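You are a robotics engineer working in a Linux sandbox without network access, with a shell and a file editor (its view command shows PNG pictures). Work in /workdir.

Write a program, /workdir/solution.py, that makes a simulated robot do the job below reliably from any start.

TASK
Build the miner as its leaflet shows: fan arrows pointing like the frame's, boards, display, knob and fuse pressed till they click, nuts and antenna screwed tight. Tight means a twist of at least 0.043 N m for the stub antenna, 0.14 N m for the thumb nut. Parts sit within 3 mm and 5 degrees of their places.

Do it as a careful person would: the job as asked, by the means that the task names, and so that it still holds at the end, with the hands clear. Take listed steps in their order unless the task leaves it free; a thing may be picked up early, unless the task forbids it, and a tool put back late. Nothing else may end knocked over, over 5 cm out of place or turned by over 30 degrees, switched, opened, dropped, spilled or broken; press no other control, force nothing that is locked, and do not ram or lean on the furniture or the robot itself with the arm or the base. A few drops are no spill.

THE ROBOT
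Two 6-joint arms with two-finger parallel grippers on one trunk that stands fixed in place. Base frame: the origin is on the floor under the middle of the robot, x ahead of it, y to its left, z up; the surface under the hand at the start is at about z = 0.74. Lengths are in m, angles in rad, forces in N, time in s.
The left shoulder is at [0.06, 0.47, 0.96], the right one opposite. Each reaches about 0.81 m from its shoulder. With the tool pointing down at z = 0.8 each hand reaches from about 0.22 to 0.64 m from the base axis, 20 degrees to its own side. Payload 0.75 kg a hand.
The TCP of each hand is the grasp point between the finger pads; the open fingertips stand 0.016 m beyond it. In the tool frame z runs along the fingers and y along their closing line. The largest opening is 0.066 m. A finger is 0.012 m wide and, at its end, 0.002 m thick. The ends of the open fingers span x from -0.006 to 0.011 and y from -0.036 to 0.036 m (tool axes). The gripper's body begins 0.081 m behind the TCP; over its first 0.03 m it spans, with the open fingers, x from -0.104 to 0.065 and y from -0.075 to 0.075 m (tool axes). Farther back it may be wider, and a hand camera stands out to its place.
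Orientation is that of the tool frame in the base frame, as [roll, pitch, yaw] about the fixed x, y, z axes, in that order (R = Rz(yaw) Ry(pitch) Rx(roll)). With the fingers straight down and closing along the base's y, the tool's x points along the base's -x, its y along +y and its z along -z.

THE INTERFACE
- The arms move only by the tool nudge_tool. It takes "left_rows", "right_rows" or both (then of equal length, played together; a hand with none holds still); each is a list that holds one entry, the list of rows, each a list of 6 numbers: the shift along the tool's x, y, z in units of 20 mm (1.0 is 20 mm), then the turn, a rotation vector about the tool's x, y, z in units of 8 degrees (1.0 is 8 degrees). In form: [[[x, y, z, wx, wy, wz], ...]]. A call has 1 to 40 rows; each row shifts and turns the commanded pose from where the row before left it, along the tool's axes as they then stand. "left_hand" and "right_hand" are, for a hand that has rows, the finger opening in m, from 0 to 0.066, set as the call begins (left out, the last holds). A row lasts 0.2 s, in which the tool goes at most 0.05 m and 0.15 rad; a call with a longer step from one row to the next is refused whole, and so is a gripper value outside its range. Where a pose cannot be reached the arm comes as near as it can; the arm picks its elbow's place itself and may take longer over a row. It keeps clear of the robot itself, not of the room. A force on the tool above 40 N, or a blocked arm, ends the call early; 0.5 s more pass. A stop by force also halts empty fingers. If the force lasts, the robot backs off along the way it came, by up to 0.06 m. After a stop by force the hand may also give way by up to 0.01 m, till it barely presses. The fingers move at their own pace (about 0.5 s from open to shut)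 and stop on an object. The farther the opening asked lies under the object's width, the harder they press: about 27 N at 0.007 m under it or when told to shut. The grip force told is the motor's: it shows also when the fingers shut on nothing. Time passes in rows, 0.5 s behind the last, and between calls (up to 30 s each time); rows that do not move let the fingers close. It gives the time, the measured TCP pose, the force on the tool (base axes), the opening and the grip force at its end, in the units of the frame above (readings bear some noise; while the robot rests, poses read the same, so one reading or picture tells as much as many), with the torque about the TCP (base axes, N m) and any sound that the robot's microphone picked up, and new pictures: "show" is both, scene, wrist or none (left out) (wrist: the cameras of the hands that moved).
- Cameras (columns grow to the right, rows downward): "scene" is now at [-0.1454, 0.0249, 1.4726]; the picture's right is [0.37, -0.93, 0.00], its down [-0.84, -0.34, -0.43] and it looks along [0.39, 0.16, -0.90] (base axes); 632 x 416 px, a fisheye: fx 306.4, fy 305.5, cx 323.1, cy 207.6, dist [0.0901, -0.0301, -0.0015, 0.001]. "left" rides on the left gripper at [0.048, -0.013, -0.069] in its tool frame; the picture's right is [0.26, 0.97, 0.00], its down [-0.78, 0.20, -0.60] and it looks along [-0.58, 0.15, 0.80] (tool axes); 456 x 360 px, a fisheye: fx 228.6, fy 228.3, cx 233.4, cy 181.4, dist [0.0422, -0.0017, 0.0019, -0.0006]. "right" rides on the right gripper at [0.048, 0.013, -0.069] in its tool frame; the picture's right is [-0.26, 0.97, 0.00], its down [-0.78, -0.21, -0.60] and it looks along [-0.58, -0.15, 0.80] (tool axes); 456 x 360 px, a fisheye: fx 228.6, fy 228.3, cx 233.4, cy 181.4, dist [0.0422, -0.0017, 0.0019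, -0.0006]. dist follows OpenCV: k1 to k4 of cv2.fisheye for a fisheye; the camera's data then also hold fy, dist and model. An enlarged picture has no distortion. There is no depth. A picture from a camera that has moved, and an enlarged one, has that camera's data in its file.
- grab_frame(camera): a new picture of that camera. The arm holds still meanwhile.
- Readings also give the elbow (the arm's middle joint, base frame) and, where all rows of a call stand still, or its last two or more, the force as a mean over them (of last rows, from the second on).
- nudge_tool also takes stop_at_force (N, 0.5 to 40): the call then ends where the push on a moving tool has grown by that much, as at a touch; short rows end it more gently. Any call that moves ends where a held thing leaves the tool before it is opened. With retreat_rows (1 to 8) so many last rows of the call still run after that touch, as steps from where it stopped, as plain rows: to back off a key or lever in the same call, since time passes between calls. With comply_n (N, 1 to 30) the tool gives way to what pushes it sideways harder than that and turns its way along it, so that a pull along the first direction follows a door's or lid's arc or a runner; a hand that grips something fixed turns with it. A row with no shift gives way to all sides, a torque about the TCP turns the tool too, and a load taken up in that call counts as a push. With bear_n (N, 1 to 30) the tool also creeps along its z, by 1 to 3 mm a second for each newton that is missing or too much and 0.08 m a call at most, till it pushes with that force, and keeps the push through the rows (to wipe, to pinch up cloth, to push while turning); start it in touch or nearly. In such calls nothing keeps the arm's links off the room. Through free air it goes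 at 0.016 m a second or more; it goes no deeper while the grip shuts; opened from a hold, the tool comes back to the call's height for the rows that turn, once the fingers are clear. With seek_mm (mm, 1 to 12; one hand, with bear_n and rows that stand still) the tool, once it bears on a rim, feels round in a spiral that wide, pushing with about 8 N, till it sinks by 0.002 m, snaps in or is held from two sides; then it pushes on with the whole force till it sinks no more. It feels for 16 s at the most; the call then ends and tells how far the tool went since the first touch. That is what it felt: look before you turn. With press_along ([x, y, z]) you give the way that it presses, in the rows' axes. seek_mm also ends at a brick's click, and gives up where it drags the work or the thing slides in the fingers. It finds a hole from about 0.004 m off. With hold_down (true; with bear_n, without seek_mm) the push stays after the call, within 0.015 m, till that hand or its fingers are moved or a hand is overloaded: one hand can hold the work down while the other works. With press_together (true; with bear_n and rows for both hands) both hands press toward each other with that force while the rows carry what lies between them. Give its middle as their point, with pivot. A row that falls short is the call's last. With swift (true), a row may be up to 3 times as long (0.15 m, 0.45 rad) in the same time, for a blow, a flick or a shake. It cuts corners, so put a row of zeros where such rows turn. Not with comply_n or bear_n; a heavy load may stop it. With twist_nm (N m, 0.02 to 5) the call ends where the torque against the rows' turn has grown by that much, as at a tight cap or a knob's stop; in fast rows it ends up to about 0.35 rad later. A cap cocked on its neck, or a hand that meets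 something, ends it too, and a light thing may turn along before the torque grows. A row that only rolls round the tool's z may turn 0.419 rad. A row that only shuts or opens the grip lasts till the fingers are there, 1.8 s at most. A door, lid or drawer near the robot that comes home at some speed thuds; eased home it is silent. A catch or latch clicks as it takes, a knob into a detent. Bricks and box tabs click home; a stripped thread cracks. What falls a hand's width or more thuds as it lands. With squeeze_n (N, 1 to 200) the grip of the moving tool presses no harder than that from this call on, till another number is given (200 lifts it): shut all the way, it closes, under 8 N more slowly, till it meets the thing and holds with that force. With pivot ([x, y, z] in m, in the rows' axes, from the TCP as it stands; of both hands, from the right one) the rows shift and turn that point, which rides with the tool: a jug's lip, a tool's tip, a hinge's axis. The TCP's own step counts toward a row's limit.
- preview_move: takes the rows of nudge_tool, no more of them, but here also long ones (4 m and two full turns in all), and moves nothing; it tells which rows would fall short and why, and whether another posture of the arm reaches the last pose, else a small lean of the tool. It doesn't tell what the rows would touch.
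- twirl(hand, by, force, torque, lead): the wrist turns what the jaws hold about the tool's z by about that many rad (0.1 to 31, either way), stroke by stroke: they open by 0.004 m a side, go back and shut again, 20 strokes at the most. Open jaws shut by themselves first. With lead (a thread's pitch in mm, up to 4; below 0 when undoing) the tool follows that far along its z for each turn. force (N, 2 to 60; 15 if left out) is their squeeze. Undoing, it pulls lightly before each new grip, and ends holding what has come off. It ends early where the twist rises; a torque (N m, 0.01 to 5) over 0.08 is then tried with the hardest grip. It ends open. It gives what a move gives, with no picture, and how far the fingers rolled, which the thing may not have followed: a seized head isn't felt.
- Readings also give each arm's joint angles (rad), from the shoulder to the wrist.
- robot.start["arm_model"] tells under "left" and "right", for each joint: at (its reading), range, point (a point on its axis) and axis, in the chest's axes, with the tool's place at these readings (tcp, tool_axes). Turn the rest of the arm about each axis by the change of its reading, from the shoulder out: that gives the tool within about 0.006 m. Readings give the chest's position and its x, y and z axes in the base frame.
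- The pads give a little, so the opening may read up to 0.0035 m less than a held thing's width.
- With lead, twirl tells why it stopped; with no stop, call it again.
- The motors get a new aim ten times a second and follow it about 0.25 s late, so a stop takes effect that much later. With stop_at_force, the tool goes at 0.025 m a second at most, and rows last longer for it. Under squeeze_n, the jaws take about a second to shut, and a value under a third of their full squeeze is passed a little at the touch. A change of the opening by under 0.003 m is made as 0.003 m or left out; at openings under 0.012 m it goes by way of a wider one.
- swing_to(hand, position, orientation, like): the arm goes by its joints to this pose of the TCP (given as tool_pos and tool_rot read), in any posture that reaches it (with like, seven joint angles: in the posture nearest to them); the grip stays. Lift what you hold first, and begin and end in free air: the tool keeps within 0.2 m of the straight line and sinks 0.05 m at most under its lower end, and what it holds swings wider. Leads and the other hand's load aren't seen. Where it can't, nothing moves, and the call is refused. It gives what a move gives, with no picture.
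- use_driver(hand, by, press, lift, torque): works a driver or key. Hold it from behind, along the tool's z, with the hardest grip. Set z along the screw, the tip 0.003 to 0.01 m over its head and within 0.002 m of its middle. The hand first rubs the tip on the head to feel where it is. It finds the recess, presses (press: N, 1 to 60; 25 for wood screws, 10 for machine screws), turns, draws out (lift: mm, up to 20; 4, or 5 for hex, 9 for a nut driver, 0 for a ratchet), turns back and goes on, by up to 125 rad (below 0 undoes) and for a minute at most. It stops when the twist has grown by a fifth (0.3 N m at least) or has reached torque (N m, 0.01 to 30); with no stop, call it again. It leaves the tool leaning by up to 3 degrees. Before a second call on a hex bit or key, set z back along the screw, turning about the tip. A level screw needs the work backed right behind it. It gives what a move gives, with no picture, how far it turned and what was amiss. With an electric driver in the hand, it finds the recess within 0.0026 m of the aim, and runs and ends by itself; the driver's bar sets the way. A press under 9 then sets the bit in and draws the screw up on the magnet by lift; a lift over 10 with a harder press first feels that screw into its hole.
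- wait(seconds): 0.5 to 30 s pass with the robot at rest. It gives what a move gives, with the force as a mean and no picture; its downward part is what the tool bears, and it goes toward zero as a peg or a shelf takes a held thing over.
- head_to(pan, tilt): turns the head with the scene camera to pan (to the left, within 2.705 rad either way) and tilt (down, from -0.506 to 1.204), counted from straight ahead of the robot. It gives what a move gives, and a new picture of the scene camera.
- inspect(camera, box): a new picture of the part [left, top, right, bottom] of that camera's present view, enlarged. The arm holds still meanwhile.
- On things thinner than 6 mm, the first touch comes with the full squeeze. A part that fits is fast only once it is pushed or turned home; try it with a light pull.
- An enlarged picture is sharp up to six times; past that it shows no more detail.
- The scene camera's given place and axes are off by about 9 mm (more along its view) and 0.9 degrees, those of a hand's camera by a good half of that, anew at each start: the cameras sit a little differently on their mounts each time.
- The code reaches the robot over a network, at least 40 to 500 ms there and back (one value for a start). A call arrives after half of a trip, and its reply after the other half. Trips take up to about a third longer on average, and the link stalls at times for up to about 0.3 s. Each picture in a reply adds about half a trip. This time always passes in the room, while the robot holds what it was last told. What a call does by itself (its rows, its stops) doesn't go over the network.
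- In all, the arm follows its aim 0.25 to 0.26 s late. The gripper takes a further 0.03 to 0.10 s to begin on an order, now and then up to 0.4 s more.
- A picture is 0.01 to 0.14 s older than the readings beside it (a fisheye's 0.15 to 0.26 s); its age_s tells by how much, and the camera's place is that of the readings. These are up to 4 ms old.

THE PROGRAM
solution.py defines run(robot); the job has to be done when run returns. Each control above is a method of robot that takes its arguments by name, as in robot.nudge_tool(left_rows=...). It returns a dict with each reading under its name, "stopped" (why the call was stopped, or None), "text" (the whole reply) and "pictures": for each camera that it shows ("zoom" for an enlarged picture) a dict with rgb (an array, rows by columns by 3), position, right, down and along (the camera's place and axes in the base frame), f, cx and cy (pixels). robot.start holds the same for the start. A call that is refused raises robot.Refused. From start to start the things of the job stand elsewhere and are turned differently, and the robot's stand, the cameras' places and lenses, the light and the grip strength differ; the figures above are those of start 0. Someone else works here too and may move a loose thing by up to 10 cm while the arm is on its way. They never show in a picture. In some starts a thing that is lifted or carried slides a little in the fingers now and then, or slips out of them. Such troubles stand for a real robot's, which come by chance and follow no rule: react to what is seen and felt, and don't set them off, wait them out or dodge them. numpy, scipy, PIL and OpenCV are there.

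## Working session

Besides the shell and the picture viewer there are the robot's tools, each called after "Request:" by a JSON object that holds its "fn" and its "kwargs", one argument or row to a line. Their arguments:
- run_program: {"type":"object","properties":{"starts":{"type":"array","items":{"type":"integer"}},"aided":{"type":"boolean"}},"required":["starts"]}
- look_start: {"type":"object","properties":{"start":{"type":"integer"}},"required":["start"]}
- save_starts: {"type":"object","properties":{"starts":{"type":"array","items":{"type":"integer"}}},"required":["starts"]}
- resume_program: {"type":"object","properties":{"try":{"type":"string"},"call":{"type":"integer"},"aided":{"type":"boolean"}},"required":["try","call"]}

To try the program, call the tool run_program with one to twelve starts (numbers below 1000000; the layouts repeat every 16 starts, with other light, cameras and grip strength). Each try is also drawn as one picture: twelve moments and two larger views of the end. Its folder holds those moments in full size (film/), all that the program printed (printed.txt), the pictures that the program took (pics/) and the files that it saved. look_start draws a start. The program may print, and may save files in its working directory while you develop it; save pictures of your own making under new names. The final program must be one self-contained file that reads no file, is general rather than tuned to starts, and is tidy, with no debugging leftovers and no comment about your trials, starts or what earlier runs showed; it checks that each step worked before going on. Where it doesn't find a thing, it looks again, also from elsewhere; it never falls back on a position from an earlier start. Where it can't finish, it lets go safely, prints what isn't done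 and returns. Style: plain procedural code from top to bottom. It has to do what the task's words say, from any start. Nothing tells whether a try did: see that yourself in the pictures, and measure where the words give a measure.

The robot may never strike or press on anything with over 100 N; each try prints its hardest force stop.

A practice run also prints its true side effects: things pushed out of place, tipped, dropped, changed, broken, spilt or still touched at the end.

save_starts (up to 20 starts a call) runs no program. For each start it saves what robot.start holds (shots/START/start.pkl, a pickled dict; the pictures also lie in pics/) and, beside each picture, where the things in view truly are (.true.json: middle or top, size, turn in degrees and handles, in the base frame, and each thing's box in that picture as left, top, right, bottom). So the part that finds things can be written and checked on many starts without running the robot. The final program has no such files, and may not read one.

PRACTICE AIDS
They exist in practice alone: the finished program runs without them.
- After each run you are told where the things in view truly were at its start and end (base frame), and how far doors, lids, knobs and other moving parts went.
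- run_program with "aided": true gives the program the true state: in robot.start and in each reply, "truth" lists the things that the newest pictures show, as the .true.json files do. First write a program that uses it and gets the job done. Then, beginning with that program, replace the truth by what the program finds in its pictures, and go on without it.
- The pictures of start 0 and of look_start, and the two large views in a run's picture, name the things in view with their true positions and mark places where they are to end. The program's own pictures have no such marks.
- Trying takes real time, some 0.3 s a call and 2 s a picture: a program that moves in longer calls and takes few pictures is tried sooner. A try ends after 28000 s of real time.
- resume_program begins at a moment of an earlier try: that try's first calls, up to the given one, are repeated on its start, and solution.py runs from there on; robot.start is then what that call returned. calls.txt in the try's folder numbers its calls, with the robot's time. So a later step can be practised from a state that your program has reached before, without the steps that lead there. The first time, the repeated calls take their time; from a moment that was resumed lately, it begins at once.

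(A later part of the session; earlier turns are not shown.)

```bash
cd /workdir && cat src/67_fallen.py src/68_stock.py
```

```text
# ---------------------------------------------------------------- finding a part that has fallen, however it lies

@lru_cache(None)
def orientations(turns):
    """The ways to lie, a sixteenth of a circle apart, of a thing that looks the same after each of so many even turns."""
    step = np.pi / 8
    ups = [ry(slope) @ rz(a) for slope in np.arange(9) * step
           for a in np.linspace(0, 2 * np.pi / turns, max(1, 4 * round(4 * np.sin(slope)) // turns), endpoint=False)]
    return np.array([rz(yaw) @ up for up in ups for yaw in np.arange(16) * step])


def lattice(low, high, step):
    return np.mgrid[low[1]:high[1]:step, low[0]:high[0]:step][::-1].transpose(1, 2, 0)


def resemblance(seen, expected):
    """How well colours in a balanced picture go with those of models, which are purer and know no shadows."""
    hue = 0.75 * chroma(expected) + 0.25 * chroma(MAT)
    off = norm(chroma(seen) - hue) / (0.06 + 0.25 * norm(hue - chroma(PALETTE["grey"])))
    light = np.log((seen.mean(-1) + 4) / (np.mean(expected, -1) + 4)) + 0.15
    return np.float32(1 / (1 + (off ** 2 + (light / 0.6) ** 2) ** 2 / 4))


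def backdrop_at(shot, uv, known, place=None):
    """The colours at some pixels, how well the known things explain them, and whether they can tell about a thing at `place`."""
    depth, colour, _ = cast(known, shot, uv.reshape(-1, 2))
    u, v = np.moveaxis(np.clip(uv, 0, shot.size - 1).astype(int), -1, 0)
    telling = (uv >= 0).all(-1) & (uv < shot.size).all(-1) & ~shot.backdrop[v, u] & ~shot.robot[v, u]
    if place is not None:
        telling &= depth.reshape(u.shape) > apply(inv(shot.T), place)[2] - 15 * MM
    seen, colour = shot.balanced[v, u], colour.reshape(*u.shape, 3)
    return Record(seen=seen, known=np.maximum(resemblance(seen, colour), resemblance(seen, 0.5 * colour)), telling=telling)


def gain(ground, colour):
    return (resemblance(ground.seen, colour) - ground.known) * ground.telling


def explained(shot, k, T, known):
    """How much of a picture a part at the pose T explains, as a share of its size squared."""
    uv = pixel_grid(shot, k.looks, T, 1500).astype(float)
    _, colour, owner = cast([(k.looks, T), *known], shot, uv)
    if not np.any(owner == 0):
        return 0.0
    share = gain(backdrop_at(shot, uv[owner == 0], known), colour[owner == 0]).sum() / len(uv)
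    return share * np.prod(np.ptp(uv, axis=0)) * (grain(shot, T[:3, 3]) / k.size) ** 2


def odd_spots(shot, k, known, near):
    """The pixels about which most is unexplained that may be this part. Those count more that show the place `near`."""
    step = min(k.size / 12, 3)
    uv = lattice((0, 0), shot.size, step / shot.grain)
    ground, places = backdrop_at(shot, uv, known), on_level(shot, uv.reshape(-1, 2), TABLE).reshape(*uv.shape[:2], 3)
    odd = np.max([gain(ground, 0.75 * colour) for colour in np.unique([s.colour for s in k.looks.solids], axis=0)], axis=0)
    odd = cv2.morphologyEx(odd.clip(0), cv2.MORPH_OPEN, np.ones((2, 2)))
    odd *= (places[..., 0] > 0.15) & (places[..., 0] < 0.8) & (np.abs(places[..., 1]) < 0.66)
    density = cv2.GaussianBlur(odd, (0, 0), k.size / step / 6)
    peaks = (density >= cv2.dilate(density, np.ones((int(k.size / step / 2) | 1,) * 2))) & (density > 0.04)
    worth = density[peaks] / (1 + (norm(places[peaks][:, :2] - near[:2]) / 0.15) ** 2)
    return uv[peaks][np.argsort(-worth)[:min(3, np.sum(worth > 0.3 * worth.max(initial=0)))]]


def lying_at(shot, k, uv, R, known):
    """The pose, turned by R, in which a part seen at a pixel just touches the table or the known things."""
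    lowest = ((k.dots - k.model.middle) @ R[2]).min()
    middles = on_level(shot, np.tile(uv, (33, 1)), TABLE - lowest + np.arange(0, 130, 4) * MM)
    T = pose(middles, R) @ pose(-k.model.middle)
    return T[np.argmax(distances(carried(T, k.dots[::len(k.dots) // 60 + 1]), known).min(1) > -k.size * MM / 20)]


def colour_matches(shot, k, uv, known, turns, across, reach):
    """How well a part's colours explain the picture in each of the turns, at the best pixel within `reach` steps of `uv`.

    The part's size is `across` steps."""
    place = on_level(shot, uv, TABLE + k.size * MM / 5)[0]
    step, half = k.size / across / grain(shot, place), across // 2 + 1.5
    ground = backdrop_at(shot, lattice(uv - (half + reach) * step, uv + (half + reach + 0.5) * step, step), known, place)
    own, gains, matches = lattice(uv - half * step, uv + (half + 0.5) * step, step), {}, []
    for R in turns:
        _, colour, owner = cast([(k.looks, pose(place, R) @ pose(-k.model.middle))], shot, own.reshape(-1, 2))
        code, score = np.where(owner == 0, np.c_[1.5 * np.log(colour.sum(1)), 6 * chroma(colour)].round() @ (1e4, 100, 1), 0), 0
        for n, first, count in zip(*np.unique(code, return_index=True, return_counts=True)):
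            if n > 0:
                gains[n] = gains[n] if n in gains else gain(ground, colour[first])
                score = score + cv2.filter2D(gains[n], -1, np.float32(code == n).reshape(own.shape[:2]), anchor=(0, 0))[:2 * reach + 1, :2 * reach + 1]
        best = np.unravel_index(np.argmax(score), (2 * reach + 1,) * 2)
        matches.append(Record(score=np.max(score), uv=uv + step * (np.array(best[::-1]) - reach), R=R))
    return sorted(matches, key=lambda m: -m.score)


def rough_poses(shot, k, known, near):
    """The poses in which a part's colours explain the picture best."""
    matches = [m for uv in odd_spots(shot, k, known, near) for m in colour_matches(shot, k, uv, known, orientations(len(k.turns)), 28, 10)]
    matches, ways = sorted(matches, key=lambda m: -m.score)[:30], np.r_[np.zeros((1, 3)), np.eye(3), -np.eye(3)]
    for angle, count in ((11, 30), (8, 24), (5, 18)):
        matches = [colour_matches(shot, k, m.uv, known, [exp_rot(way * angle * DEG) @ m.R for way in ways], 44, 3)[0] for m in matches[:count]] + matches[count:]
        matches[:count] = sorted(matches[:count], key=lambda m: -m.score)
    return [lying_at(shot, k, m.uv, m.R, known) for m in matches]


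def pulled_in(shot, k, T, known, pixels_per_size, looseness=1.0):
    """The pose near T that fits the picture's edges, with a mark for the edges and the colours that it explains."""
    doubt = spread(k.size / 15, 8) * looseness ** 2
    for count in pixels_per_size:
        found = snap(k.looks, T, coarse(shot, T[:3, 3], k.size / count), T, doubt, 4, known, count=250)
        T = found.T
    found.mark = max(found.score - 0.2, 0) * np.sqrt(found.extent / MM / k.size * max(explained(shot, k, T, known), 0))
    return found


def apart(k, A, B):
    """How far a part at one pose is from looking as it does at another."""
    corners = apply(A, k.model.outline)
    return norm(carried(B @ k.turns, k.model.outline) - corners).max(1).min()


def leaders(k, found, count):
    """The best of the found poses, without those that are nearly the same as a better one."""
    best = []
    for f in sorted(found, key=lambda f: -f.mark):
        if len(best) < count and all(apart(k, f.T, b.T) > k.size * MM / 10 for b in best):
            best.append(f)
    return best


def fallen_poses(shot, k, known, near):
    """The likeliest poses of a fallen part in a picture whose colours have been sorted, with their marks."""
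    shot.robot = cover(shot, known[:3])
    found = [pulled_in(shot, k, T, known, (25, 35, 45)) for T in rough_poses(shot, k, known, near)]
    steps = np.random.default_rng(0).normal(size=(12, 6)) @ np.sqrt(spread(k.size / 40, 8))
    for _ in range(2):
        for f in leaders(k, found, 3):
            nearby = [moved(f.T @ pose(k.model.middle), step) @ pose(-k.model.middle) for step in steps]
            found += [pulled_in(shot, k, T, known, (35, 35, 45)) for T in nearby]
    return leaders(k, [pulled_in(shot, k, f.T, known, (45, 90, 90, 180)) for f in leaders(k, found, 10)], 5)
# ---------------------------------------------------------------- keeping track of what lies where

def new_thing(name, T):
    k = KINDS.get(name)
    return Record(name=name, kind=k, model=(k or LOOKS[name]).model, T=on_table(k, T) if k else T, state="loose",
                  on_frame=pose(), rack=None, place=0, refits=0, tumbled=False)


DECK_TOP = TABLE + 86 * MM


def on_table(k, T, leaning=3 * DEG):
    """The pose in which a thing seen at T rests on the bare table or deck, or T itself if it lies on something else."""
    for rest, turned, level in product(k.rests + k.falls, k.turns[:2], (TABLE, DECK_TOP)):
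        upright = T @ inv(rest @ turned)
        if tilt(upright) < leaning and abs(upright[2, 3] - level) < 4 * MM:
            return pose((*upright[:2, 3], level), rz(heading(upright))) @ rest @ turned
    return T


def loose(job, name):
    return [t for t in job.things if t.name == name and t.state == "loose"]


def fitted(job, name):
    return [t for t in job.things if t.name == name and t.state == "fitted"]


def racked(job, rack):
    """The parts that stand in a rack, or in the frame."""
    return [t for t in job.things if t.rack is rack]


def miner(job):
    return [t for frame in fitted(job, "frame") for t in [frame] + racked(job, frame)]


def lacking(job, name):
    """How many things of a sort have not been found."""
    return (LOOKS[name].count if name in LOOKS else len(KINDS[name].seats)) - sum(t.name == name for t in job.things)


def forget(job, thing):
    """Strikes a thing off the list. One that has tumbled will need a search for a part that may lie anyhow."""
    if any(t is thing for t in job.things):
        job.things, job.last_seen[thing.name] = [t for t in job.things if t is not thing], apply(thing.T, thing.model.middle)
        job.lost += [thing.name] * thing.tumbled


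def lose(job, thing):
    thing.tumbled = bool(thing.kind.blocks)
    forget(job, thing)


def in_view(job, shot, skip=()):
    return [(STAND, pose())] + shot.hands + known_things(job, skip)


def check_known(job, shot):
    """Follows the loose things that have shifted a little, and forgets those that have gone."""
    for thing in [t for t in job.things if t.state == "loose" and t.name in LOOKS and not t.rack and not t.tumbled]:
        look, known = LOOKS[thing.name], in_view(job, shot, [thing])
        found = judged(shot, look, slid(shot, look, thing.T, 12, known)[1], known)
        shift = norm(pixels(shot, apply(found.T, look.model.outline)) - pixels(shot, apply(thing.T, look.model.outline))).mean()
        if found.mark > look.enough and shift * shot.grain > 5 and look.sweep > 1:
            thing.T = new_thing(thing.name, found.T).T
        elif found.mark > look.enough and shift * shot.grain > 5:
            thing.T = pose((*found.T[:2, 3], thing.T[2, 3]), thing.T[:3, :3])
        elif found.mark < 0.6 * look.enough and likeness(shot, look.model, thing.T, known)[1] > 0.6:
            log('  gone', thing.name, found.mark)  #D
            forget(job, thing)


def move_group(group, T):
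    """Takes over a new pose of the first of some things that stand together on the table."""
    change = pose((*T[:2, 3], 0), rz(heading(T) - heading(group[0].T))) @ pose((*-group[0].T[:2, 3], 0))
    for thing in group:
        thing.T = change @ thing.T


def check_group(job, shot, group):
    """Follows things that stand together, as the miner's or a rack's do, if they have been pushed elsewhere."""
    origin, known = group[0].T, in_view(job, shot, group)
    look = looks_of("", model([s for t in group for s in placed(t.model, inv(origin) @ t.T)]), "", 0, 0, (0, 0, 0), 120, enough=0.42)
    found = judged(shot, look, slid(shot, look, origin, 12, known)[1], known)
    if found.mark < look.enough:
        found = max(found, best_pose(shot, look, pixels(shot, origin[:3, 3]), known), key=lambda f: f.mark)
    log('  group', group[0].name, mmdeg(gap(origin, found.T)), found.mark)  #D
    if found.mark > 0.3 and norm(apply(found.T, look.model.outline) - apply(origin, look.model.outline)).max() > 6 * MM:
        move_group(group, found.T)
        job.doubt = 10


def racks(job):
    return [t for t in job.things if t.state == "fixed"]


def niches(job, k):
    """The empty places in the racks and in the miner that a part of this sort can drop into, each with its rack."""
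    places = [(rack.T @ T, rack) for rack in racks(job) for name, T in RACKED[rack.name][1] if name == k.name]
    places += [(raised(base.T @ seat, 3 * bool(k.push or k.twist)), miner(job)[0]) for base in fitted(job, k.base) for seat in k.seats]
    return [(T, rack) for T, rack in places if all(norm((t.T - T)[:3, 3]) > 8 * MM for t in job.things if t.name == k.name)]


def check_niches(job, shot, k):
    for T, rack in niches(job, k):
        found = fit(k.model, T, spread(2, 1.5), shot, 5, in_view(job, shot))
        log('   niche', k.name, mmdeg(gap(T, found.T)), round(found.score, 2), found.count)  #D
        if lacking(job, k.name) and found.score > 0.45 and found.count > 60 and norm((found.T - T)[:3, 3]) < 6 * MM:
            job.things.append(new_thing(k.name, T))
            job.things[-1].rack = rack


def add_missing(job, shot):
    """Adds the things that a picture shows standing as they should, except for those that are known to have fallen."""
    for k in KINDS.values():
        if not k.rests and lacking(job, k.name) and k.name not in job.lost:
            check_niches(job, shot, k)
    for name, look in LOOKS.items():
        for T in search(shot, look, in_view(job, shot), lacking(job, name)) if lacking(job, name) and name not in job.lost else ():
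            job.things.append(new_thing(name, T))
            if name in RACKED:
                unpack(job, job.things[-1])


def unpack(job, rack):
    """Takes a rack apart into itself and the parts that stand in it."""
    rack.model, parts = RACKED[rack.name]
    rack.T, rack.state = pose((*rack.T[:2, 3], TABLE), rz(heading(rack.T))), "fixed"
    for name, T in parts:
        job.things.append(new_thing(name, rack.T @ T))
        job.things[-1].rack = rack


def walls(outline, leaflet):
    """Tall boxes behind those sides of an outline that face the robot. The leaflet leans back; stacked cartons may jut out."""
    boxes = []
    for a, b in zip(outline, np.roll(outline, -1, axis=0)):
        length, along = norm(b - a) / MM, unit(b - a)
        if length > 30 and along[1] < -0.6:
            boxes.append((model([box(WHITE, 0, length, 0 if leaflet else -8, 120, 0, 280)]),
                          pose((*a, TABLE), rz(np.arctan2(along[1], along[0])) @ rx(-18 * DEG * leaflet))))
    return boxes


def map_the_rest(job, shot):
    """Puts boxes round whatever else stands on the mat, and notes the places that the picture does not make clear."""
    places = np.moveaxis(np.mgrid[0.2:0.84:0.004, -0.66:0.66:0.004, TABLE:TABLE + 0.5][..., 0], 0, -1)
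    uv = pixels(shot, places).astype(np.float32)
    mat, red, hidden = (cv2.remap(mask.astype(np.uint8), uv, None, cv2.INTER_NEAREST)
                        for mask in (shot.shades == 0, shot.shades == SHADES.index("red"), cover(shot, in_view(job, shot))))
    table = cv2.fillConvexPoly(np.zeros_like(mat), cv2.convexHull(cv2.findNonZero(cv2.erode(mat, np.ones((5, 5))))), 1)
    strange = cv2.morphologyEx(table & ~mat & ~hidden & 1, cv2.MORPH_OPEN, np.ones((3, 3)))
    job.scenery, job.strange = [], []
    for contour in cv2.findContours(strange, cv2.RETR_EXTERNAL, cv2.CHAIN_APPROX_SIMPLE)[0]:
        points = places[contour[:, 0, 1], contour[:, 0, 0], :2].astype(np.float32)
        if points[:, 0].max() > 0.78:
            leaflet = cv2.mean(red, cv2.drawContours(np.zeros_like(red), [contour], 0, 1, -1))[0] < 0.1
            job.scenery += walls(cv2.approxPolyDP(cv2.convexHull(points), 0.008, True)[:, 0], leaflet)
        else:
            (x, y), (length, width), angle = cv2.minAreaRect(points / np.float32(MM))
            job.scenery.append((model([box(WHITE, -length / 2, length / 2, -width / 2, width / 2, 0, 12)]), at(x, y, TABLE / MM, rz(angle * DEG))))
            job.strange.append((x * MM, y * MM, TABLE))
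    blind = raised(pose(places[::5, ::5][(table & hidden)[::5, ::5] > 0]), 8)[:, :3, 3]
    job.blind = blind[(distances(blind, obstacles(job)) > 8 * MM) & (np.abs(blind[:, 0] - 0.5) < 0.25)]


def survey(job):
    """Parks the arms and brings the list of things up to date by the head's camera."""
    park(job)
    shot = sort_colours(panorama(job))
    groups = [[rack] + racked(job, rack) for rack in racks(job)]
    for group in filter(None, groups + [miner(job)]):
        check_group(job, shot, group)
    check_known(job, shot)
    add_missing(job, shot)
    map_the_rest(job, shot)
    log_survey(job, shot)  #D
    while job.lost:
        if lacking(job, job.lost[0]):
            find_fallen(job, KINDS[job.lost[0]], shot)
            map_the_rest(job, shot)
        del job.lost[0]
    for thing in [t for t in job.things if t.tumbled and t.state == "loose"]:
        thing.kind = with_pinches(job, thing.name, thing.T, obstacles(job, [thing]))
    job.surveyed = True


def look_around(job, name):
    """Looks with the hands' cameras where the head sees badly, till no thing of this sort is lacking."""
    likely = job.strange + [apply(T, KINDS[name].model.middle) for T, _ in (niches(job, KINDS[name]) if name in KINDS else ())]
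    places = np.array([*np.repeat(np.reshape(likely, (-1, 3)), 20, axis=0), *job.blind])
    while len(places) and lacking(job, name):
        near = norm(places[:, None] - places) < 0.1
        near = near[near.sum(1).argmax()]
        points, places = np.unique(places[near], axis=0), places[~near]
        arm = job.arms[int(points[:, 1].mean() < 0)]
        watch(job, arm, points[::len(points) // 8 + 1], [other(job, arm).q], 70, (0.22, 0.27, 0.33))
        shot = shoot(job, arm.eye, points, 70)
        if shot:
            add_missing(job, sort_colours(shot))
            log_survey(job, shot)  #D


def shows_arrow(job, eye, fan, T):
    """Whether a camera sees the dark arrow on top of a fan that is taken to be at T; None if it cannot see that side."""
    side = np.moveaxis(np.mgrid[-6:7, -9:10, 60:61], 0, -1)[:, :, 0] * MM
    facing = unit(eye_pose(eye)[:3, 3] - apply(T, side[6, 9])) @ T[:3, 2] > 0.25
    shot = shoot(job, eye, apply(T, FAN.outline)) if facing else None
    if shot is None:
        return None
    known = in_view(job, shot, [fan])
    T = fit(FAN, T, spread(3, 2), shot, 8, known).T
    uv = np.clip(pixels(shot, apply(T, side)), 0, shot.size - 1)
    if (cast([(FAN, T), *known], shot, uv.reshape(-1, 2))[2] != 0).mean() > 0.2:
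        return None
    light = shot.rgb[uv[..., 1].astype(int), uv[..., 0].astype(int)].mean((0, 2))
    log('  arrow?', eye.name, T[:3, 2], light.round()); show('arrow', shot, [(FAN, T)])  #D
    return light[6:13].min() < 0.75 * min(light[:3].mean(), light[-3:].mean())


def find_arrow(job, fan):
    """Finds out on which of its four sides a fan that has tumbled has its arrow."""
    arm, unseen = job.arms[int(fan.T[1, 3] < 0)], []
    for T in sorted(fan.T @ FAN_ROLLS, key=lambda T: T[:3, 2] @ (1, 0, -2)):
        shown = shows_arrow(job, job.head, fan, T)
        if shown is None and T[2, 2] > -0.5:
            watch(job, arm, apply(T, np.array([(0, y, 56) for y in (-8, 0, 8)]) * MM), [other(job, arm).q], 40)
            shown = shows_arrow(job, arm.eye, fan, T)
        if shown:
            unseen = [T]
            break
        unseen += [T] * (shown is None)
    fan.T = (unseen or [fan.T])[-1]


def cross_checked(job, arm, k, T, shots):
    """The pose near T on which a far and a near view of a part agree, with a mark for how well it explains both."""
    for slack in (min(k.size / 4, 12), 4):
        item = sought(k.looks, T, spread(slack / 2, 4), slack)
        locate(job, arm, shots, [item], known_things(job))
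        T = item.T
    far, near = (pulled_in(shot, k, T, in_view(job, shot), (45, 90, 180), 0.3) for shot in shots)
    niche = next(((place, rack) for place, rack in niches(job, k) if apart(k, T, place) < 5 * MM), None)
    log('   rival', k.name, (apply(T, k.model.middle) / MM).round(), round(tilt(T) / DEG), np.round([far.mark, far.score, near.mark, near.score], 2), bool(niche))  #D
    return Record(T=T, niche=niche, mark=(far.mark + near.mark + 0.15 * bool(niche)) * (near.score > 0.4))


def add_fallen(job, k, found):
    T = found.T @ BAR_OVER if k.name == "bus bar" and found.T[2, 2] < 0 else found.T
    if len(k.turns) > 2:
        T = T @ at(R=rz(np.arctan2(T[2, 1], T[2, 0])))
    thing = new_thing(k.name, on_table(k, T, max(3 * DEG, 3.5 / k.size)))
    thing.T, thing.rack = found.niche or (thing.T, None)
    thing.tumbled = not found.niche
    job.things.append(thing)
    log('  FOUND', k.name, (apply(thing.T, k.model.middle) / MM).round(), 'up', thing.T[2, :3], 'snapped', on_table(k, thing.T) is not thing.T, bool(found.niche), round(found.mark, 2))  #D
    if k.name == "fan" and thing.tumbled:
        find_arrow(job, thing)


def find_fallen(job, k, overview):
    """Looks for a fallen part in the head's view, and then with a hand's camera where it seems to be or may be hidden."""
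    near, job.searches = job.last_seen.get(k.name, np.array([0.4, 0, TABLE])), job.searches + 1
    rivals = [f.T for f in fallen_poses(overview, k, in_view(job, overview), near) if f.mark > 0.08]
    places = np.array([*(apply(T, k.model.middle) for T in rivals), (*near[:2], min(near[2], TABLE + 40 * MM)),
                       *sorted([*job.strange, *job.blind], key=lambda place: norm(place - near))])
    for _ in range(6):
        arm = job.arms[int(places[0, 1] < 0)]
        watch(job, arm, places[:1], [other(job, arm).q], (80, 62, 45)[job.searches % 3], (0.2, 0.25, 0.31))
        shot = shoot(job, arm.eye, places[0], 50 + 0.6 * k.size)
        if shot:
            seen = [f.T for f in fallen_poses(sort_colours(shot), k, in_view(job, shot), places[0]) if f.mark > 0.08]
            checked = [cross_checked(job, arm, k, T, (overview, shot)) for T in rivals + seen + [T for T, _ in niches(job, k)]]
            best = max(checked, key=lambda f: f.mark, default=None)
            log_fallen(job, k, overview, shot, best)  #D
            if best and best.mark > 0.2:
                return add_fallen(job, k, best)
        places = places[norm(places - places[0]) > 50 * MM]
        if not len(places):
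            return
```

```bash
cd /workdir && cat src/75_handle.py
```

```text
# ---------------------------------------------------------------- picking up and setting down

def look_at(job, arm, thing):
    """Where a loose thing is, by the camera of the hand that is over it."""
    k = thing.kind
    height, level = (1.5, 0.7) if thing.rack or on_table(k, thing.T) is not thing.T else (3.5, 6)
    shot, T = shoot(job, arm.eye, apply(thing.T, thing.model.outline), 9), thing.T
    for slack in (12, 4) if shot else ():
        item = sought(thing.model, T, spread((slack / 2, slack / 2, height), (level, level, slack / 2)), slack)
        locate(job, arm, [shot], [item], known_things(job, [thing]))
        T = item.T
        if slack < 5 and item.score > 0.33 + 0.1 * min(norm(item.step[:3]) / MM, 1):
            turned = T @ at(R=rz(np.pi))
            return turned if k.name == "fan" and fits_better(shot, k.model, T, turned, shot.hands) else T
    forget(job, thing)
    shot = shoot(job, arm.eye, thing.T[:3, 3], 120)
    if shot:
        add_missing(job, sort_colours(shot))
    raise Trouble("the %s is not where it was" % k.name)


def widest_opening(job, arm, T, width, most=20):
    """How wide the fingers are best opened about a thing at the tool pose T."""
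    scene = obstacles(job)
    openings = [min(o, 66) for o in np.linspace(width + most, least_opening(width), 5)]
    rooms = [distances(carried(T, hand_dots(arm.side, round(o))[0]), scene).min() for o in openings]
    return next(o for o, room in zip(openings, rooms) if room > min(4 * MM, max(rooms) - 0.3 * MM))


def way_out(T):
    """The direction nearest to straight up in which the fingers slide off a thing."""
    return unit(UP - T[2, 1] * T[:3, 1])


def descend(job, arm, T, way, opening):
    """Brings the open fingers round a thing to the tool pose T, after lining them up `way` millimetres before it."""
    tips = FINGERTIPS[:3, 3] + np.array([[-10, 0, 0], [10, 0, 0]]) * MM
    line(job, arm, shifted(T, (way + 10 * unit(way)) * MM), opening=opening)
    arm.bias = np.zeros(6)
    arrive(job, arm, shifted(T, way * MM), tips, 1.2)
    free = arm.force[2]
    for k in range(3):
        glide(job, arm, posture(arm, moved(T, arm.bias)))
        aside, over = lack(arm, T, tips)
        log('    descend', k, round(over, 1), round(aside, 1), round(arm.force[2] - free))  #D
        if arm.force[2] > free + 10 and over < 2:
            return ease_off(job, arm, arm.q)
        if k == 2 or (aside < 1.6 and -1.2 < over < 0.9):
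            return
        arm.bias = np.clip(arm.bias + 0.8 * gap(tool(arm), T), -MOST_BIAS, MOST_BIAS)
        nudge(job, arm, way)


def sidle(job, arm, T):
    """Brings the widest opening round a flat thing that only just fits: one finger pushes it along as the other comes down."""
    def stage_at(aside, roll):
        return raised(T @ FINGERTIPS @ at(y=33 + aside, R=rx(roll * DEG)) @ at(y=-33) @ inv(FINGERTIPS), -0.6)

    descend(job, arm, stage_at(4, 6), 12 * UP, 66)
    for aside, roll in ((-3, 6), (-5, 3), (-7, 0)):
        line(job, arm, moved(stage_at(aside, roll), arm.bias), pace=1)


def shut_on(job, arm, k, g, T, way):
    """Shuts the fingers on a part that they should hold by grasp number g at the tool pose T, or backs away empty."""
    actual, opening = gap(pose(), inv(T) @ tool(arm)), arm.opening
    set_fingers(job, arm, 0)
    log('  gripped', k.name, round(arm.opening, 1), 'of', k.widths[g], arm.squeeze, mmdeg(actual))  #D
    if not max(k.widths[g] - 4.5, 0.35) < arm.opening < k.widths[g] + 1.5:
        let_go(job, arm, opening, way)
        raise Trouble("the fingers missed the %s" % k.name)
    arm.width, arm.grasp, arm.tries = k.widths[g], g, 0
    arm.grip = inv(k.grasps[g] @ moved(pose(), actual * (1, 0, 1, 0, 1, 0)))


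def take_hold(job, plan):
    """Brings a hand to a loose thing and shuts the fingers on it."""
    arm, thing, k = plan.arm, plan.thing, plan.thing.kind
    grasp, width, height, before = k.grasps[plan.grasp], k.widths[plan.grasp], clearance(thing), thing.T
    T = thing.T @ plan.start @ grasp
    over = posture(arm, shifted(T, height * MM * way_out(T)))
    make_way(job, arm, [over, posture(arm, T)])
    travel(job, arm, over, calm=True, opening=widest_opening(job, arm, true_tool(arm, over), width, 45))
    seen = look_at(job, arm, thing)
    shift = gap(before, seen)
    if thing.rack:
        move_group([thing.rack] + racked(job, thing.rack), shifted(thing.rack.T, shift[:3]))
    thing.T = on_table(k, seen)
    if len(k.turns) > 2:
        seen = pose(seen[:3, 3], exp_rot(np.cross(before[:3, 2], thing.T[:3, 2])) @ before[:3, :3])
    elif thing.rack:
        seen = pose(seen[:3, 3], rz(heading(seen)))
    elif not k.fine[plan.grasp]:
        seen = pose(seen[:3, 3], thing.T[:3, :3])
    T = seen @ plan.start @ grasp
    if norm(shift[3:]) > 45 * DEG or np.isinf(strain(arm, T)):
        raise Trouble("the %s lies otherwise than it seemed to" % k.name)
    skew = norm(np.cross(grasp[:3, 1], (plan.start @ grasp)[:3, 1])) * (len(k.turns) <= 2)
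    if width > 63:
        sidle(job, arm, T)
    else:
        descend(job, arm, T, (height - 15) * way_out(T), widest_opening(job, arm, shifted(T, (thing.T - seen)[:3, 3]), width + 24 * skew))
    shut_on(job, arm, k, plan.grasp, T, height * way_out(T))


def comes_along(job, arm, holder):
    """Lifts the hand a little and looks whether the holder rises with it. If so, it is set down again."""
    start, scores = true_tool(arm, arm.goal), []
    line(job, arm, raised(start, 20), pace=6, calm=True)
    shots = [shoot(job, eye, apply(holder.T, holder.model.outline), 30) for eye in (job.head, arm.eye)]
    for height in (0, 20):
        item = sought(holder.model, raised(holder.T, height), spread((4, 4, 1.5), (2, 2, 4)), 14)
        locate(job, arm, [s for s in shots if s], [item])
        scores.append(item.score * (abs(item.step[2]) < 6 * MM))
    log('  holder stays/rises', scores)  #D
    if scores[1] > scores[0]:
        line(job, arm, raised(start, -1), pace=3)
    return scores[1] > scores[0]


def pick(job, plan):
    arm, thing, holder = plan.arm, plan.thing, holder_of(job, plan.thing)
    thing.tumbled |= bool(thing.kind.blocks) and sum(failures(a, thing.kind).sum() for a in job.arms) > 1
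    arm.failed[thing.name, plan.grasp] += 1
    try:
        take_hold(job, plan)
    except Trouble:
        if thing.tumbled:
            forget(job, thing)
        raise
    if holder and comes_along(job, arm, holder):
        let_go(job, arm, arm.width + 16, clearance(thing))
        raise Trouble("the %s is stuck in its holder" % thing.name)
    arm.failed[thing.name, plan.grasp] -= 1
    arm.held, thing.state, thing.rack = thing, "held", None
    lift_clear(job, arm, 38)


def lift_clear(job, arm, least):
    """Raises a hand straight up, by `least` millimetres or as much more as it takes to be free."""
    heights = np.arange(least, 125, 12)
    postures = posture(arm, raised(true_tool(arm, arm.goal), heights))
    room = np.where(leeway(arm, postures) > -0.05, np.minimum(arm_room(job, arm, postures), 9 * MM), -np.inf)
    if heights[room.argmax()]:
        line(job, arm, raised(true_tool(arm, arm.goal), heights[room.argmax()]), pace=6)


def draw_rack(job, plan, shift):
    """Slides a rack over the table by one of the parts that stand in it."""
    arm, rack = plan.arm, plan.thing.rack
    take_hold(job, plan)
    start = tool(arm)
    line(job, arm, shifted(true_tool(arm, arm.goal), shift), pace=2.5)
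    move_group([rack] + racked(job, rack), shifted(rack.T, (tool(arm) - start)[:3, 3]))
    let_go(job, arm, least_opening(arm.width), clearance(plan.thing))


def let_go(job, arm, opening, way):
    """Opens the fingers and takes them away: by the shift `way`, or by so many millimetres upward."""
    arm.held = None
    set_fingers(job, arm, opening, rows=3)
    line(job, arm, shifted(tool(arm), MM * (way if np.ndim(way) else way * way_out(tool(arm)))), pace=6)


def in_hand(arm, looseness=1):
    doubt = spread((2 * looseness, 1, 2 * looseness), (1, 3 * looseness, 1), tool(arm)[:3, :3])
    return sought(arm.held.model, tool(arm) @ arm.grip, doubt, 6 * looseness)


def set_down(job, plan):
    arm, thing, spot = plan.arm, plan.thing, plan.spot
    over = posture(arm, raised(spot, 28) @ inv(arm.grip))
    make_way(job, arm, [over, posture(arm, spot @ inv(arm.grip))])
    travel(job, arm, over, pace=1.0, calm=True)
    part = in_hand(arm)
    shots = [shoot(job, eye, apply(part.T, thing.model.outline)) for eye in (arm.eye, job.head)]
    locate(job, arm, [s for s in shots if s], [part])
    if part.score > 0.4:
        arm.grip = inv(tool(arm)) @ part.T
    T = spot @ inv(arm.grip)
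    sunk = max(0, (true_tool(arm, arm.goal) - tool(arm))[2, 3] / MM)
    line(job, arm, raised(T, 6 + sunk), raised(T, sunk - 4), pace=4)
    line(job, arm, raised(T, -3), pace=2)
    thing.T, thing.state = pose((*(tool(arm) @ arm.grip)[:2, 3], spot[2, 3]), spot[:3, :3]), "loose"
    let_go(job, arm, widest_opening(job, arm, T, arm.width, 14), clearance(thing))


def hand_over(job, plan):
    """Passes a part from the hand that holds it to the other one, in mid air."""
    giver, taker, thing, k = plan.arm, other(job, plan.arm), plan.thing, plan.thing.kind
    hold, height = plan.turned @ k.grasps[plan.next_grasp], clearance(thing)
    opening, offer = least_opening(k.widths[plan.next_grasp] + 5), posture(giver, plan.meeting @ inv(giver.grip))
    make_way(job, giver, [offer])
    travel(job, giver, offer, pace=1.0, calm=True)
    if not passes(job, taker, posture(taker, plan.meeting @ hold @ at(z=-height - 30)), calm=True, opening=opening + 20):
        raise Trouble("there is no free way for the %s arm" % taker.name)
    stage(job, 'meet')  #D
    for looseness, back in ((3, height), (1, None)):
        part = in_hand(giver, looseness)
        part.cov += spread(1.5, 0.5)
        shots = [shoot(job, eye, apply(part.T, k.model.outline), 14) for eye in (giver.eye, job.head, taker.eye)]
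        locate(job, taker, [s for s in shots if s], [part])
        if part.score < 0.35:
            raise Trouble("the %s is not seen in the hand" % k.name)
        giver.grip, T = inv(tool(giver)) @ part.T, part.T @ hold
        if back:
            line(job, taker, T @ at(z=-back), calm=True)
    descend(job, taker, T, (15 - height) * T[:3, 2], opening)
    shut_on(job, taker, k, plan.next_grasp, T, -height * T[:3, 2])
    taker.held = thing
    let_go(job, giver, least_opening(giver.width + 5), -40 * tool(giver)[:3, 2])
    passes(job, giver, PARKED)


def shove(job, plan):
    """Pushes a thing over the table. It has to be found again afterwards."""
    arm, over = plan.arm, posture(plan.arm, raised(plan.behind, 40))
    make_way(job, arm, [over, posture(arm, shifted(plan.behind, plan.shift))])
    travel(job, arm, over, opening=0)
    descend(job, arm, plan.behind, 15 * UP, 0)
    forget(job, plan.thing)
    line(job, arm, moved(shifted(plan.behind, plan.shift), arm.bias), pace=3)
    line(job, arm, shifted(plan.behind, 0.9 * plan.shift + 40 * MM * UP), pace=6)


# ---------------------------------------------------------------- fitting a part

def measure(job, work, part, slack):
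    """Looks at a part and at its seat with all three cameras. Gives the part's pose on the seat."""
    k, base = work.thing.kind, work.base
    mouth = raised(work.local @ work.seat, min(k.depth, max(0, (part.T - work.local @ work.seat)[2, 3] / MM)))
    points = np.vstack([apply(part.T, k.model.outline), apply(mouth, k.model.outline[::2])])
    shots = [shoot(job, eye, points, 26) for eye in (other(job, work.arm).eye, job.head, work.arm.eye)]
    others = [t for t in miner(job) if t is not work.thing]
    whole = model([s for t in others if t is base or t.kind.base == base.name for s in placed(t.model, inv(base.T) @ t.T)])
    around = [(t.model, t.T) for t in others if t is not base and t.kind.base != base.name]
    target = sought(whole, base.T, spread((slack / 3, slack / 3, 1), (0.3, 0.3, slack / 6)), slack)
    for _ in range(2):
        locate(job, work.arm, [s for s in shots if s], [part, target], around)
        if max(norm(item.step[:3]) / MM + norm(item.step[3:]) / DEG for item in (part, target)) < 2.5:
            break
        part.slack = target.slack = 3
    job.doubt = 4 if target.score > 0.36 else 10
    if target.score <= 0.36:
        raise Trouble("the %s is not where it was" % base.name)
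    move_group(miner(job), target.T @ inv(base.on_frame))
    work.local = target.T
    return inv(work.local @ work.seat) @ part.T


def measure_held(job, work):
    """Finds how the part sits in the hand, where it may have slid, and gives its pose on the seat."""
    arm, k = work.arm, work.thing.kind
    for looseness in (1, 3):
        part = in_hand(arm, looseness)
        placed_at = measure(job, work, part, job.doubt)
        if part.score > 0.5:
            break
    if part.score < 0.33:
        raise Trouble("the %s is not seen in the hand" % k.name)
    log('  grip change', mmdeg(gap(pose(), inv(tool(arm) @ arm.grip) @ part.T)), 'on seat', mmdeg(gap(pose(), placed_at)))  #D
    if len(k.turns) > 2:
        upright = (tool(arm) @ arm.grip)[:3, :3]
        turned = log_rot(upright.T @ part.T[:3, :3])
        part.T = pose(part.T[:3, 3], upright @ exp_rot(turned * (1, 1, 0) * (norm(turned[:2]) > (6 if k.twist else 3) * DEG)))
    arm.grip = inv(tool(arm)) @ part.T
    return placed_at


def over_seat(work, mm):
    """The tool pose that holds the part so high over its seat."""
    return raised(work.local @ work.seat, mm) @ inv(work.arm.grip)


def pin_errors(k, placed_at):
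    """How far the worst pin is beside its place, and how high the highest is over it, in millimetres."""
    error = (apply(placed_at, k.pins) - k.pins) / MM
    return norm(error[:, :2]).max(), error[:, 2].max()


def has_entered(k, placed_at):
    aside, height = pin_errors(k, placed_at)
    log('  poked', aside, height - k.depth)  #D
    return aside < min(1.8, 0.2 + 0.8 * (k.depth - height)) and height < k.depth - 0.8


def dip_in(job, work, offset):
    """Lines the held part up over its seat and dips it in gently. Tells whether it is seen to have entered."""
    arm, k = work.arm, work.thing.kind
    gripping = k.push and k.depth < 20
    dip = 1.5 if gripping else 4.5 if k.depth > 20 else 3
    T = shifted(over_seat(work, k.depth + 2.5), offset)
    arrive(job, arm, T, apply(arm.grip, k.pins), 0.5)
    nudge(job, arm, ((T - tool(arm))[2, 3] / MM - 2.5 - dip) * UP)
    if gripping:
        bear(job, arm, arm.q, -9 * UP, rest=2)
    log('  poke', offset / MM, pin_errors(k, inv(work.local @ work.seat) @ tool(arm) @ arm.grip), arm.force)  #D
    return has_entered(k, measure_held(job, work))


def goes_home(job, work):
    """Takes a part that has entered down to its seat, unless it is screwed there. Tells whether it got there."""
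    k = work.thing.kind
    if k.twist:
        return True
    rest = lower(job, work, k.drop)
    return rest < 9 and press(job, work) if k.push else rest < 2.4


def insert(job, work):
    """Puts the held part in, feeling round for the place if it does not go in where it is seen to belong.

    If it enters but keeps stopping short, it is left there to be taken in another grasp."""
    arm, thing, k = work.arm, work.thing, work.thing.kind
    arm.bias, balks = np.zeros(6), 0
    for attempt, radius in enumerate((0, 0, 0, 0, 0.8, 0.8, 0.8, 1.2, 1.2, 1.5, 1.5)):
        entered = dip_in(job, work, radius * MM * rz(2.4 * attempt)[0])
        if entered and goes_home(job, work):
            return
        balks += entered
        if entered and balks > 1 and has_entered(k, measure_held(job, work)):
            thing.T, thing.state, thing.rack = work.base.T @ inv(work.local) @ tool(arm) @ arm.grip, "loose", miner(job)[0]
            let_go(job, arm, least_opening(arm.width), max(clearance(thing), 40))
            break
        line(job, arm, raised(true_tool(arm, arm.goal), (over_seat(work, k.depth + 7) - tool(arm))[2, 3] / MM), pace=5, calm=entered)
        if entered:
            measure_held(job, work)
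    arm.failed[k.name, arm.grasp] += 3
    raise Trouble("the %s does not go in" % k.name)


def lower(job, work, height):
    """Slides the held part down in its guides. Gives how much it lacks of being `height` over its seat."""
    arm = work.arm
    while True:
        left = (tool(arm) - over_seat(work, height))[2, 3] / MM
        step = min(left, 22)
        if left < 0.6:
            return left
        glide(job, arm, posture(arm, moved(over_seat(work, height + left - step - 0.5), arm.bias)))
        rest = (tool(arm) - over_seat(work, height))[2, 3] / MM
        log('  lower', round(left, 1), '->', round(rest, 1), mmdeg(gap(over_seat(work, height), tool(arm))), arm.force)  #D
        if step == left or rest > left - step + 5:
            return rest


def press(job, work):
    """Pushes down, harder and harder, till it clicks. Tells whether it has."""
    arm, start = work.arm, tool(work.arm)

    def sunk():
        return posture(arm, raised(start, (tool(arm) - start)[2, 3] / MM))

    for force in np.arange(10, work.thing.kind.push + 1, 6):
        bear(job, arm, sunk(), -force * UP, rest=2)
        log('  press', force, mmdeg(gap(start, tool(arm))), arm.force, job.clicks > work.clicks)  #D
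        if not arm.sure or job.clicks > work.clicks:
            break
    ease_off(job, arm, sunk())
    return job.clicks > work.clicks


def rolled(arm, q, angle):
    """The posture q with the wrist at `angle`, counted in the direction that tightens a thread."""
    return np.r_[q[:5], -arm.side * angle]


def hold_down(job, arm, work, busy):
    """Sets a hand's shut fingers on the deck, away from the seat, so that the miner cannot slide or turn.

    Tells whether there was room for that."""
    spots = [(x, y, 2) for x in (-76, -50, 0, 50, 76) for y in (-36, -12, 12)] + [(x, 30, 27.9) for x in (-26, 26)]
    spots = apply(work.local, np.array(spots) * MM)
    n, yaw, lean = (a.ravel() for a in np.meshgrid(range(len(spots)), np.arange(0, 360, 20) * DEG, np.arange(-45, 46, 15) * DEG))
    T = pose(spots[n] + 5 * MM * np.abs(np.sin(lean))[:, None] * UP, pointing_down(yaw, lean)) @ inv(FINGERTIPS)
    cost = np.maximum(strain(arm, T), strain(arm, raised(T, 30))) + (0.15 / norm(spots[n] - (work.local @ work.seat)[:3, 3])) ** 2
    away = norm((T @ at(z=-120))[:, :2, 3] - (work.local @ work.seat)[:2, 3])
    order = [i for i in np.argsort(cost) if np.isfinite(cost[i]) and away[i] > 0.15]
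    for first in range(0, len(order), 40):
        batch = T[order[first:first + 40]]
        room = arm_room(job, arm, posture(arm, raised(batch, 10)), 0, busy)
        for press_at in batch[room > 7 * MM][:2]:
            log('  hold down', (inv(work.local) @ press_at @ FINGERTIPS)[:3, 3] / MM, press_at[:3, 2], room.max() / MM, first)  #D
            set_fingers(job, arm, 0, rows=2)
            over = posture(arm, raised(press_at, 30))
            if passes(job, arm, over) or (passes(job, arm, PARKED) and passes(job, arm, over)):
                glide(job, arm, posture(arm, raised(press_at, 6)))
                glide(job, arm, posture(arm, raised(press_at, -2)))
                bear(job, arm, arm.q, -12 * UP)
                return True
    log('  NO HELPER')  #D
    passes(job, arm, PARKED)
    return False


def on_thread(work, place):
    """The pose of the part that is being screwed down, on the upright axis through `place`."""
    k = work.thing.kind
    return raised(pose((*place[:2, 3], (work.local @ work.seat)[2, 3])), max(k.run - work.thread.turned, 0) * k.pitch / (2 * np.pi))


def round_thread(work, place, angle):
    """The tool pose that holds that part with the wrist at `angle`."""
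    yaw = heading(true_tool(work.arm, rolled(work.arm, work.arm.q, angle)))
    return on_thread(work, place) @ at(R=rz(yaw)) @ work.thing.kind.grasps[0]


def grip_on_thread(job, work, place, angle):
    """Lowers the open fingers round a part that is on its thread near `place`, and shuts them. Gives its pose."""
    arm, k = work.arm, work.thing.kind
    for attempt in range(3):
        part = sought(k.model, on_thread(work, place), spread((3, 3, 0.7 + attempt), 0.3), 8 + 4 * attempt)
        shots = [shoot(job, eye, apply(part.T, k.model.outline), 14) for eye in (arm.eye, job.head)[:attempt + 1]]
        locate(job, arm, [s for s in shots if s], [part])
        if part.score > 0.35:
            break
    else:
        raise Trouble("the %s is not seen on its thread" % k.name)
    height = (part.T - work.local @ work.seat)[2, 3] / MM
    if height > 2:
        work.thread.turned = min(work.thread.turned, k.run - (height - 2) * 2 * np.pi / k.pitch)
    log('    nut off home', (part.T - work.local @ work.seat)[:3, 3] / MM)  #D
    arrive(job, arm, round_thread(work, part.T, angle), FINGERTIPS[None, :3, 3], 1.3)
    set_fingers(job, arm, 0, rows=3)
    arm.width, arm.grip = k.widths[0], inv(k.grasps[0])
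    if arm.opening < arm.width - 3:
        raise Trouble("the fingers missed the %s" % k.name)
    return part.T


def grip_again(job, work, angle):
    """Lets go of that part, turns the wrist back to `angle` over it, and takes it again. Gives its pose."""
    arm, place = work.arm, tool(work.arm) @ work.arm.grip
    set_fingers(job, arm, arm.width + 18, rows=2)
    nudge(job, arm, 13 * UP)
    glide(job, arm, posture(arm, moved(raised(round_thread(work, place, angle), 13), arm.bias)))
    return grip_on_thread(job, work, place, angle)


def turn_on(job, work, place, step):
    """Turns the gripped part on by an angle, about the upright through `place`. Gives the twist that the wrist then feels."""
    arm = work.arm
    work.thread.turned += step
    glide(job, arm, posture(arm, moved(raised(round_thread(work, place, step - arm.side * arm.goal[5]), -1), arm.bias)))
    log('    turned', round(work.thread.turned, 1), arm.twist, arm.opening, arm.force)  #D
    return arm.twist


def runs_free(work):
    return work.thread.turned < work.thing.kind.run - 2.4


def spin_down(job, work, place):
    """Turns the part as far as the wrist goes or the thread surely runs free, and notes the twist of that."""
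    step = min(STROKE + work.arm.side * work.arm.goal[5], work.thing.kind.run - 2 - work.thread.turned)
    pieces = int(step / 2) + 1
    work.thread.idle += [turn_on(job, work, place, step / pieces) for _ in range(pieces)]


def tighten(job, work, place):
    """Turns the part on in a few short steps. Tells whether it has resisted, till the pads slipped round it or nearly so."""
    arm, twists = work.arm, []
    while len(twists) < 6 and arm.sure and arm.opening > arm.width - 2.4:
        twists.append(turn_on(job, work, place, 0.45))
        rise = np.interp(work.thread.turned - work.thing.kind.run, (6, 16), (0.07, 0.02))
        if len(twists) > 2 and np.mean(twists[-3:]) > np.clip(np.median(work.thread.idle), 0.04, 0.08) + rise:
            return True
    return False


def screw(job, work):
    """Turns the part in the fingers down its thread till it has resisted the hardest grip twice running."""
    arm, thing, helper, firm = work.arm, work.thing, other(job, work.arm), 0
    sweep = [rolled(arm, arm.q, angle) for angle in np.linspace(-STROKE, STROKE, 9)]
    make_way(job, arm, sweep)
    arm.held, thing.T, thing.state, thing.rack = None, work.base.T @ work.seat, "loose", miner(job)[0]
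    if not work.thread.turned:
        spin_down(job, work, work.local @ work.seat)
    holding = hold_down(job, helper, work, sweep)
    stage(job, 'held', work)  #D
    for _ in range(30):
        if holding and not helper.sure:
            glide(job, helper, helper.goal)
            bear(job, helper, helper.q, -12 * UP)
        if runs_free(work):
            grip_again(job, work, -STROKE)
            spin_down(job, work, work.local @ work.seat)
        else:
            firm = firm + 1 if tighten(job, work, grip_again(job, work, -1.4)) else 0
        if firm == 2:
            break
    set_fingers(job, arm, arm.width + 16, rows=2)
    nudge(job, helper, 30 * UP)
    if firm < 2:
        raise Stuck("the %s does not get tight" % thing.name)


def leave_fitted(job, work):
    """Lets go of a part on its seat and looks whether it stays there."""
    arm, thing, k = work.arm, work.thing, work.thing.kind
    thing.T, thing.on_frame = work.base.T @ work.seat, work.base.on_frame @ work.seat
    thing.state, thing.place, thing.rack = "fitted", work.place, miner(job)[0]
    let_go(job, arm, widest_opening(job, arm, thing.T @ inv(arm.grip), arm.width, 12), max(clearance(thing), 40))
    top = k.pins * (1, 1, 0) + k.model.high * UP
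    for slack in (7, 3):
        part = sought(k.model, work.local @ work.seat, spread(slack / 3, 2), slack)
        placed_at = measure(job, work, part, 10 if k.twist else 4)
        log('  FITTED' if slack > 3 else '  again', k.name, mmdeg(gap(pose(), placed_at)), round(part.score, 2))  #D
        off = norm(apply(placed_at, top) - top).max() / MM
        if k.push or k.twist or (part.score > 0.45 and off < 3 + thing.refits):
            return
        if slack > 3:
            first = part
    if first.score > 0.45:
        thing.T, thing.state, thing.refits = first.T, "loose", thing.refits + 1
        raise Trouble("the %s does not sit right" % k.name)


def new_work(job, plan):
    thing, k = plan.thing, plan.thing.kind
    base = fitted(job, k.base)[0]
    return Record(arm=plan.arm, thing=thing, base=base, local=base.T, place=plan.place, seat=k.seats[plan.place] @ plan.turned,
                  clicks=job.clicks, thread=job.threads.setdefault((k.name, plan.place), Record(turned=0.0, idle=[0.05])))


def hover(job, work, height, **options):
    """Brings the hand over a seat, and the other hand's camera to where it sees that."""
    arm, k = work.arm, work.thing.kind
    busy = [posture(arm, over_seat(work, mm)) for mm in (height - 2, 0, height / 2, height + 26)]
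    make_way(job, arm, busy)
    travel(job, arm, posture(arm, over_seat(work, height + 16)), pace=1.0, rest=0, **options)
    line(job, arm, over_seat(work, height), pace=5, calm=True)
    watch(job, other(job, arm), apply(raised(work.local @ work.seat, k.depth + 5), k.pins), busy)
    stage(job, 'hover', work)  #D


def fit_part(job, plan):
    work = new_work(job, plan)
    plan.arm.tries += 1
    hover(job, work, plan.thing.kind.depth + 14)
    measure_held(job, work)
    insert(job, work)
    if plan.thing.kind.twist:
        work.thread.turned = 0.0
        screw(job, work)
    leave_fitted(job, work)


def screw_on(job, plan):
    """Goes on with a part that has been left on its thread."""
    work, arm, k = new_work(job, plan), plan.arm, plan.thing.kind
    arm.grip, arm.bias = inv(k.grasps[0]), np.zeros(6)
    hover(job, work, clearance(plan.thing), opening=k.widths[0] + 24)
    part = sought(k.model, on_thread(work, work.local @ work.seat), spread(4, 2), 10)
    if norm(measure(job, work, part, 10)[:2, 3]) > 3 * MM or part.score < 0.35:
        lose(job, plan.thing)
        raise Trouble("the %s is not on its thread" % k.name)
    angle = -arm.side * arm.goal[5]
    line(job, arm, raised(round_thread(work, part.T, angle), 13), pace=5, calm=True)
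    grip_on_thread(job, work, part.T, angle)
    screw(job, work)
    leave_fitted(job, work)
```

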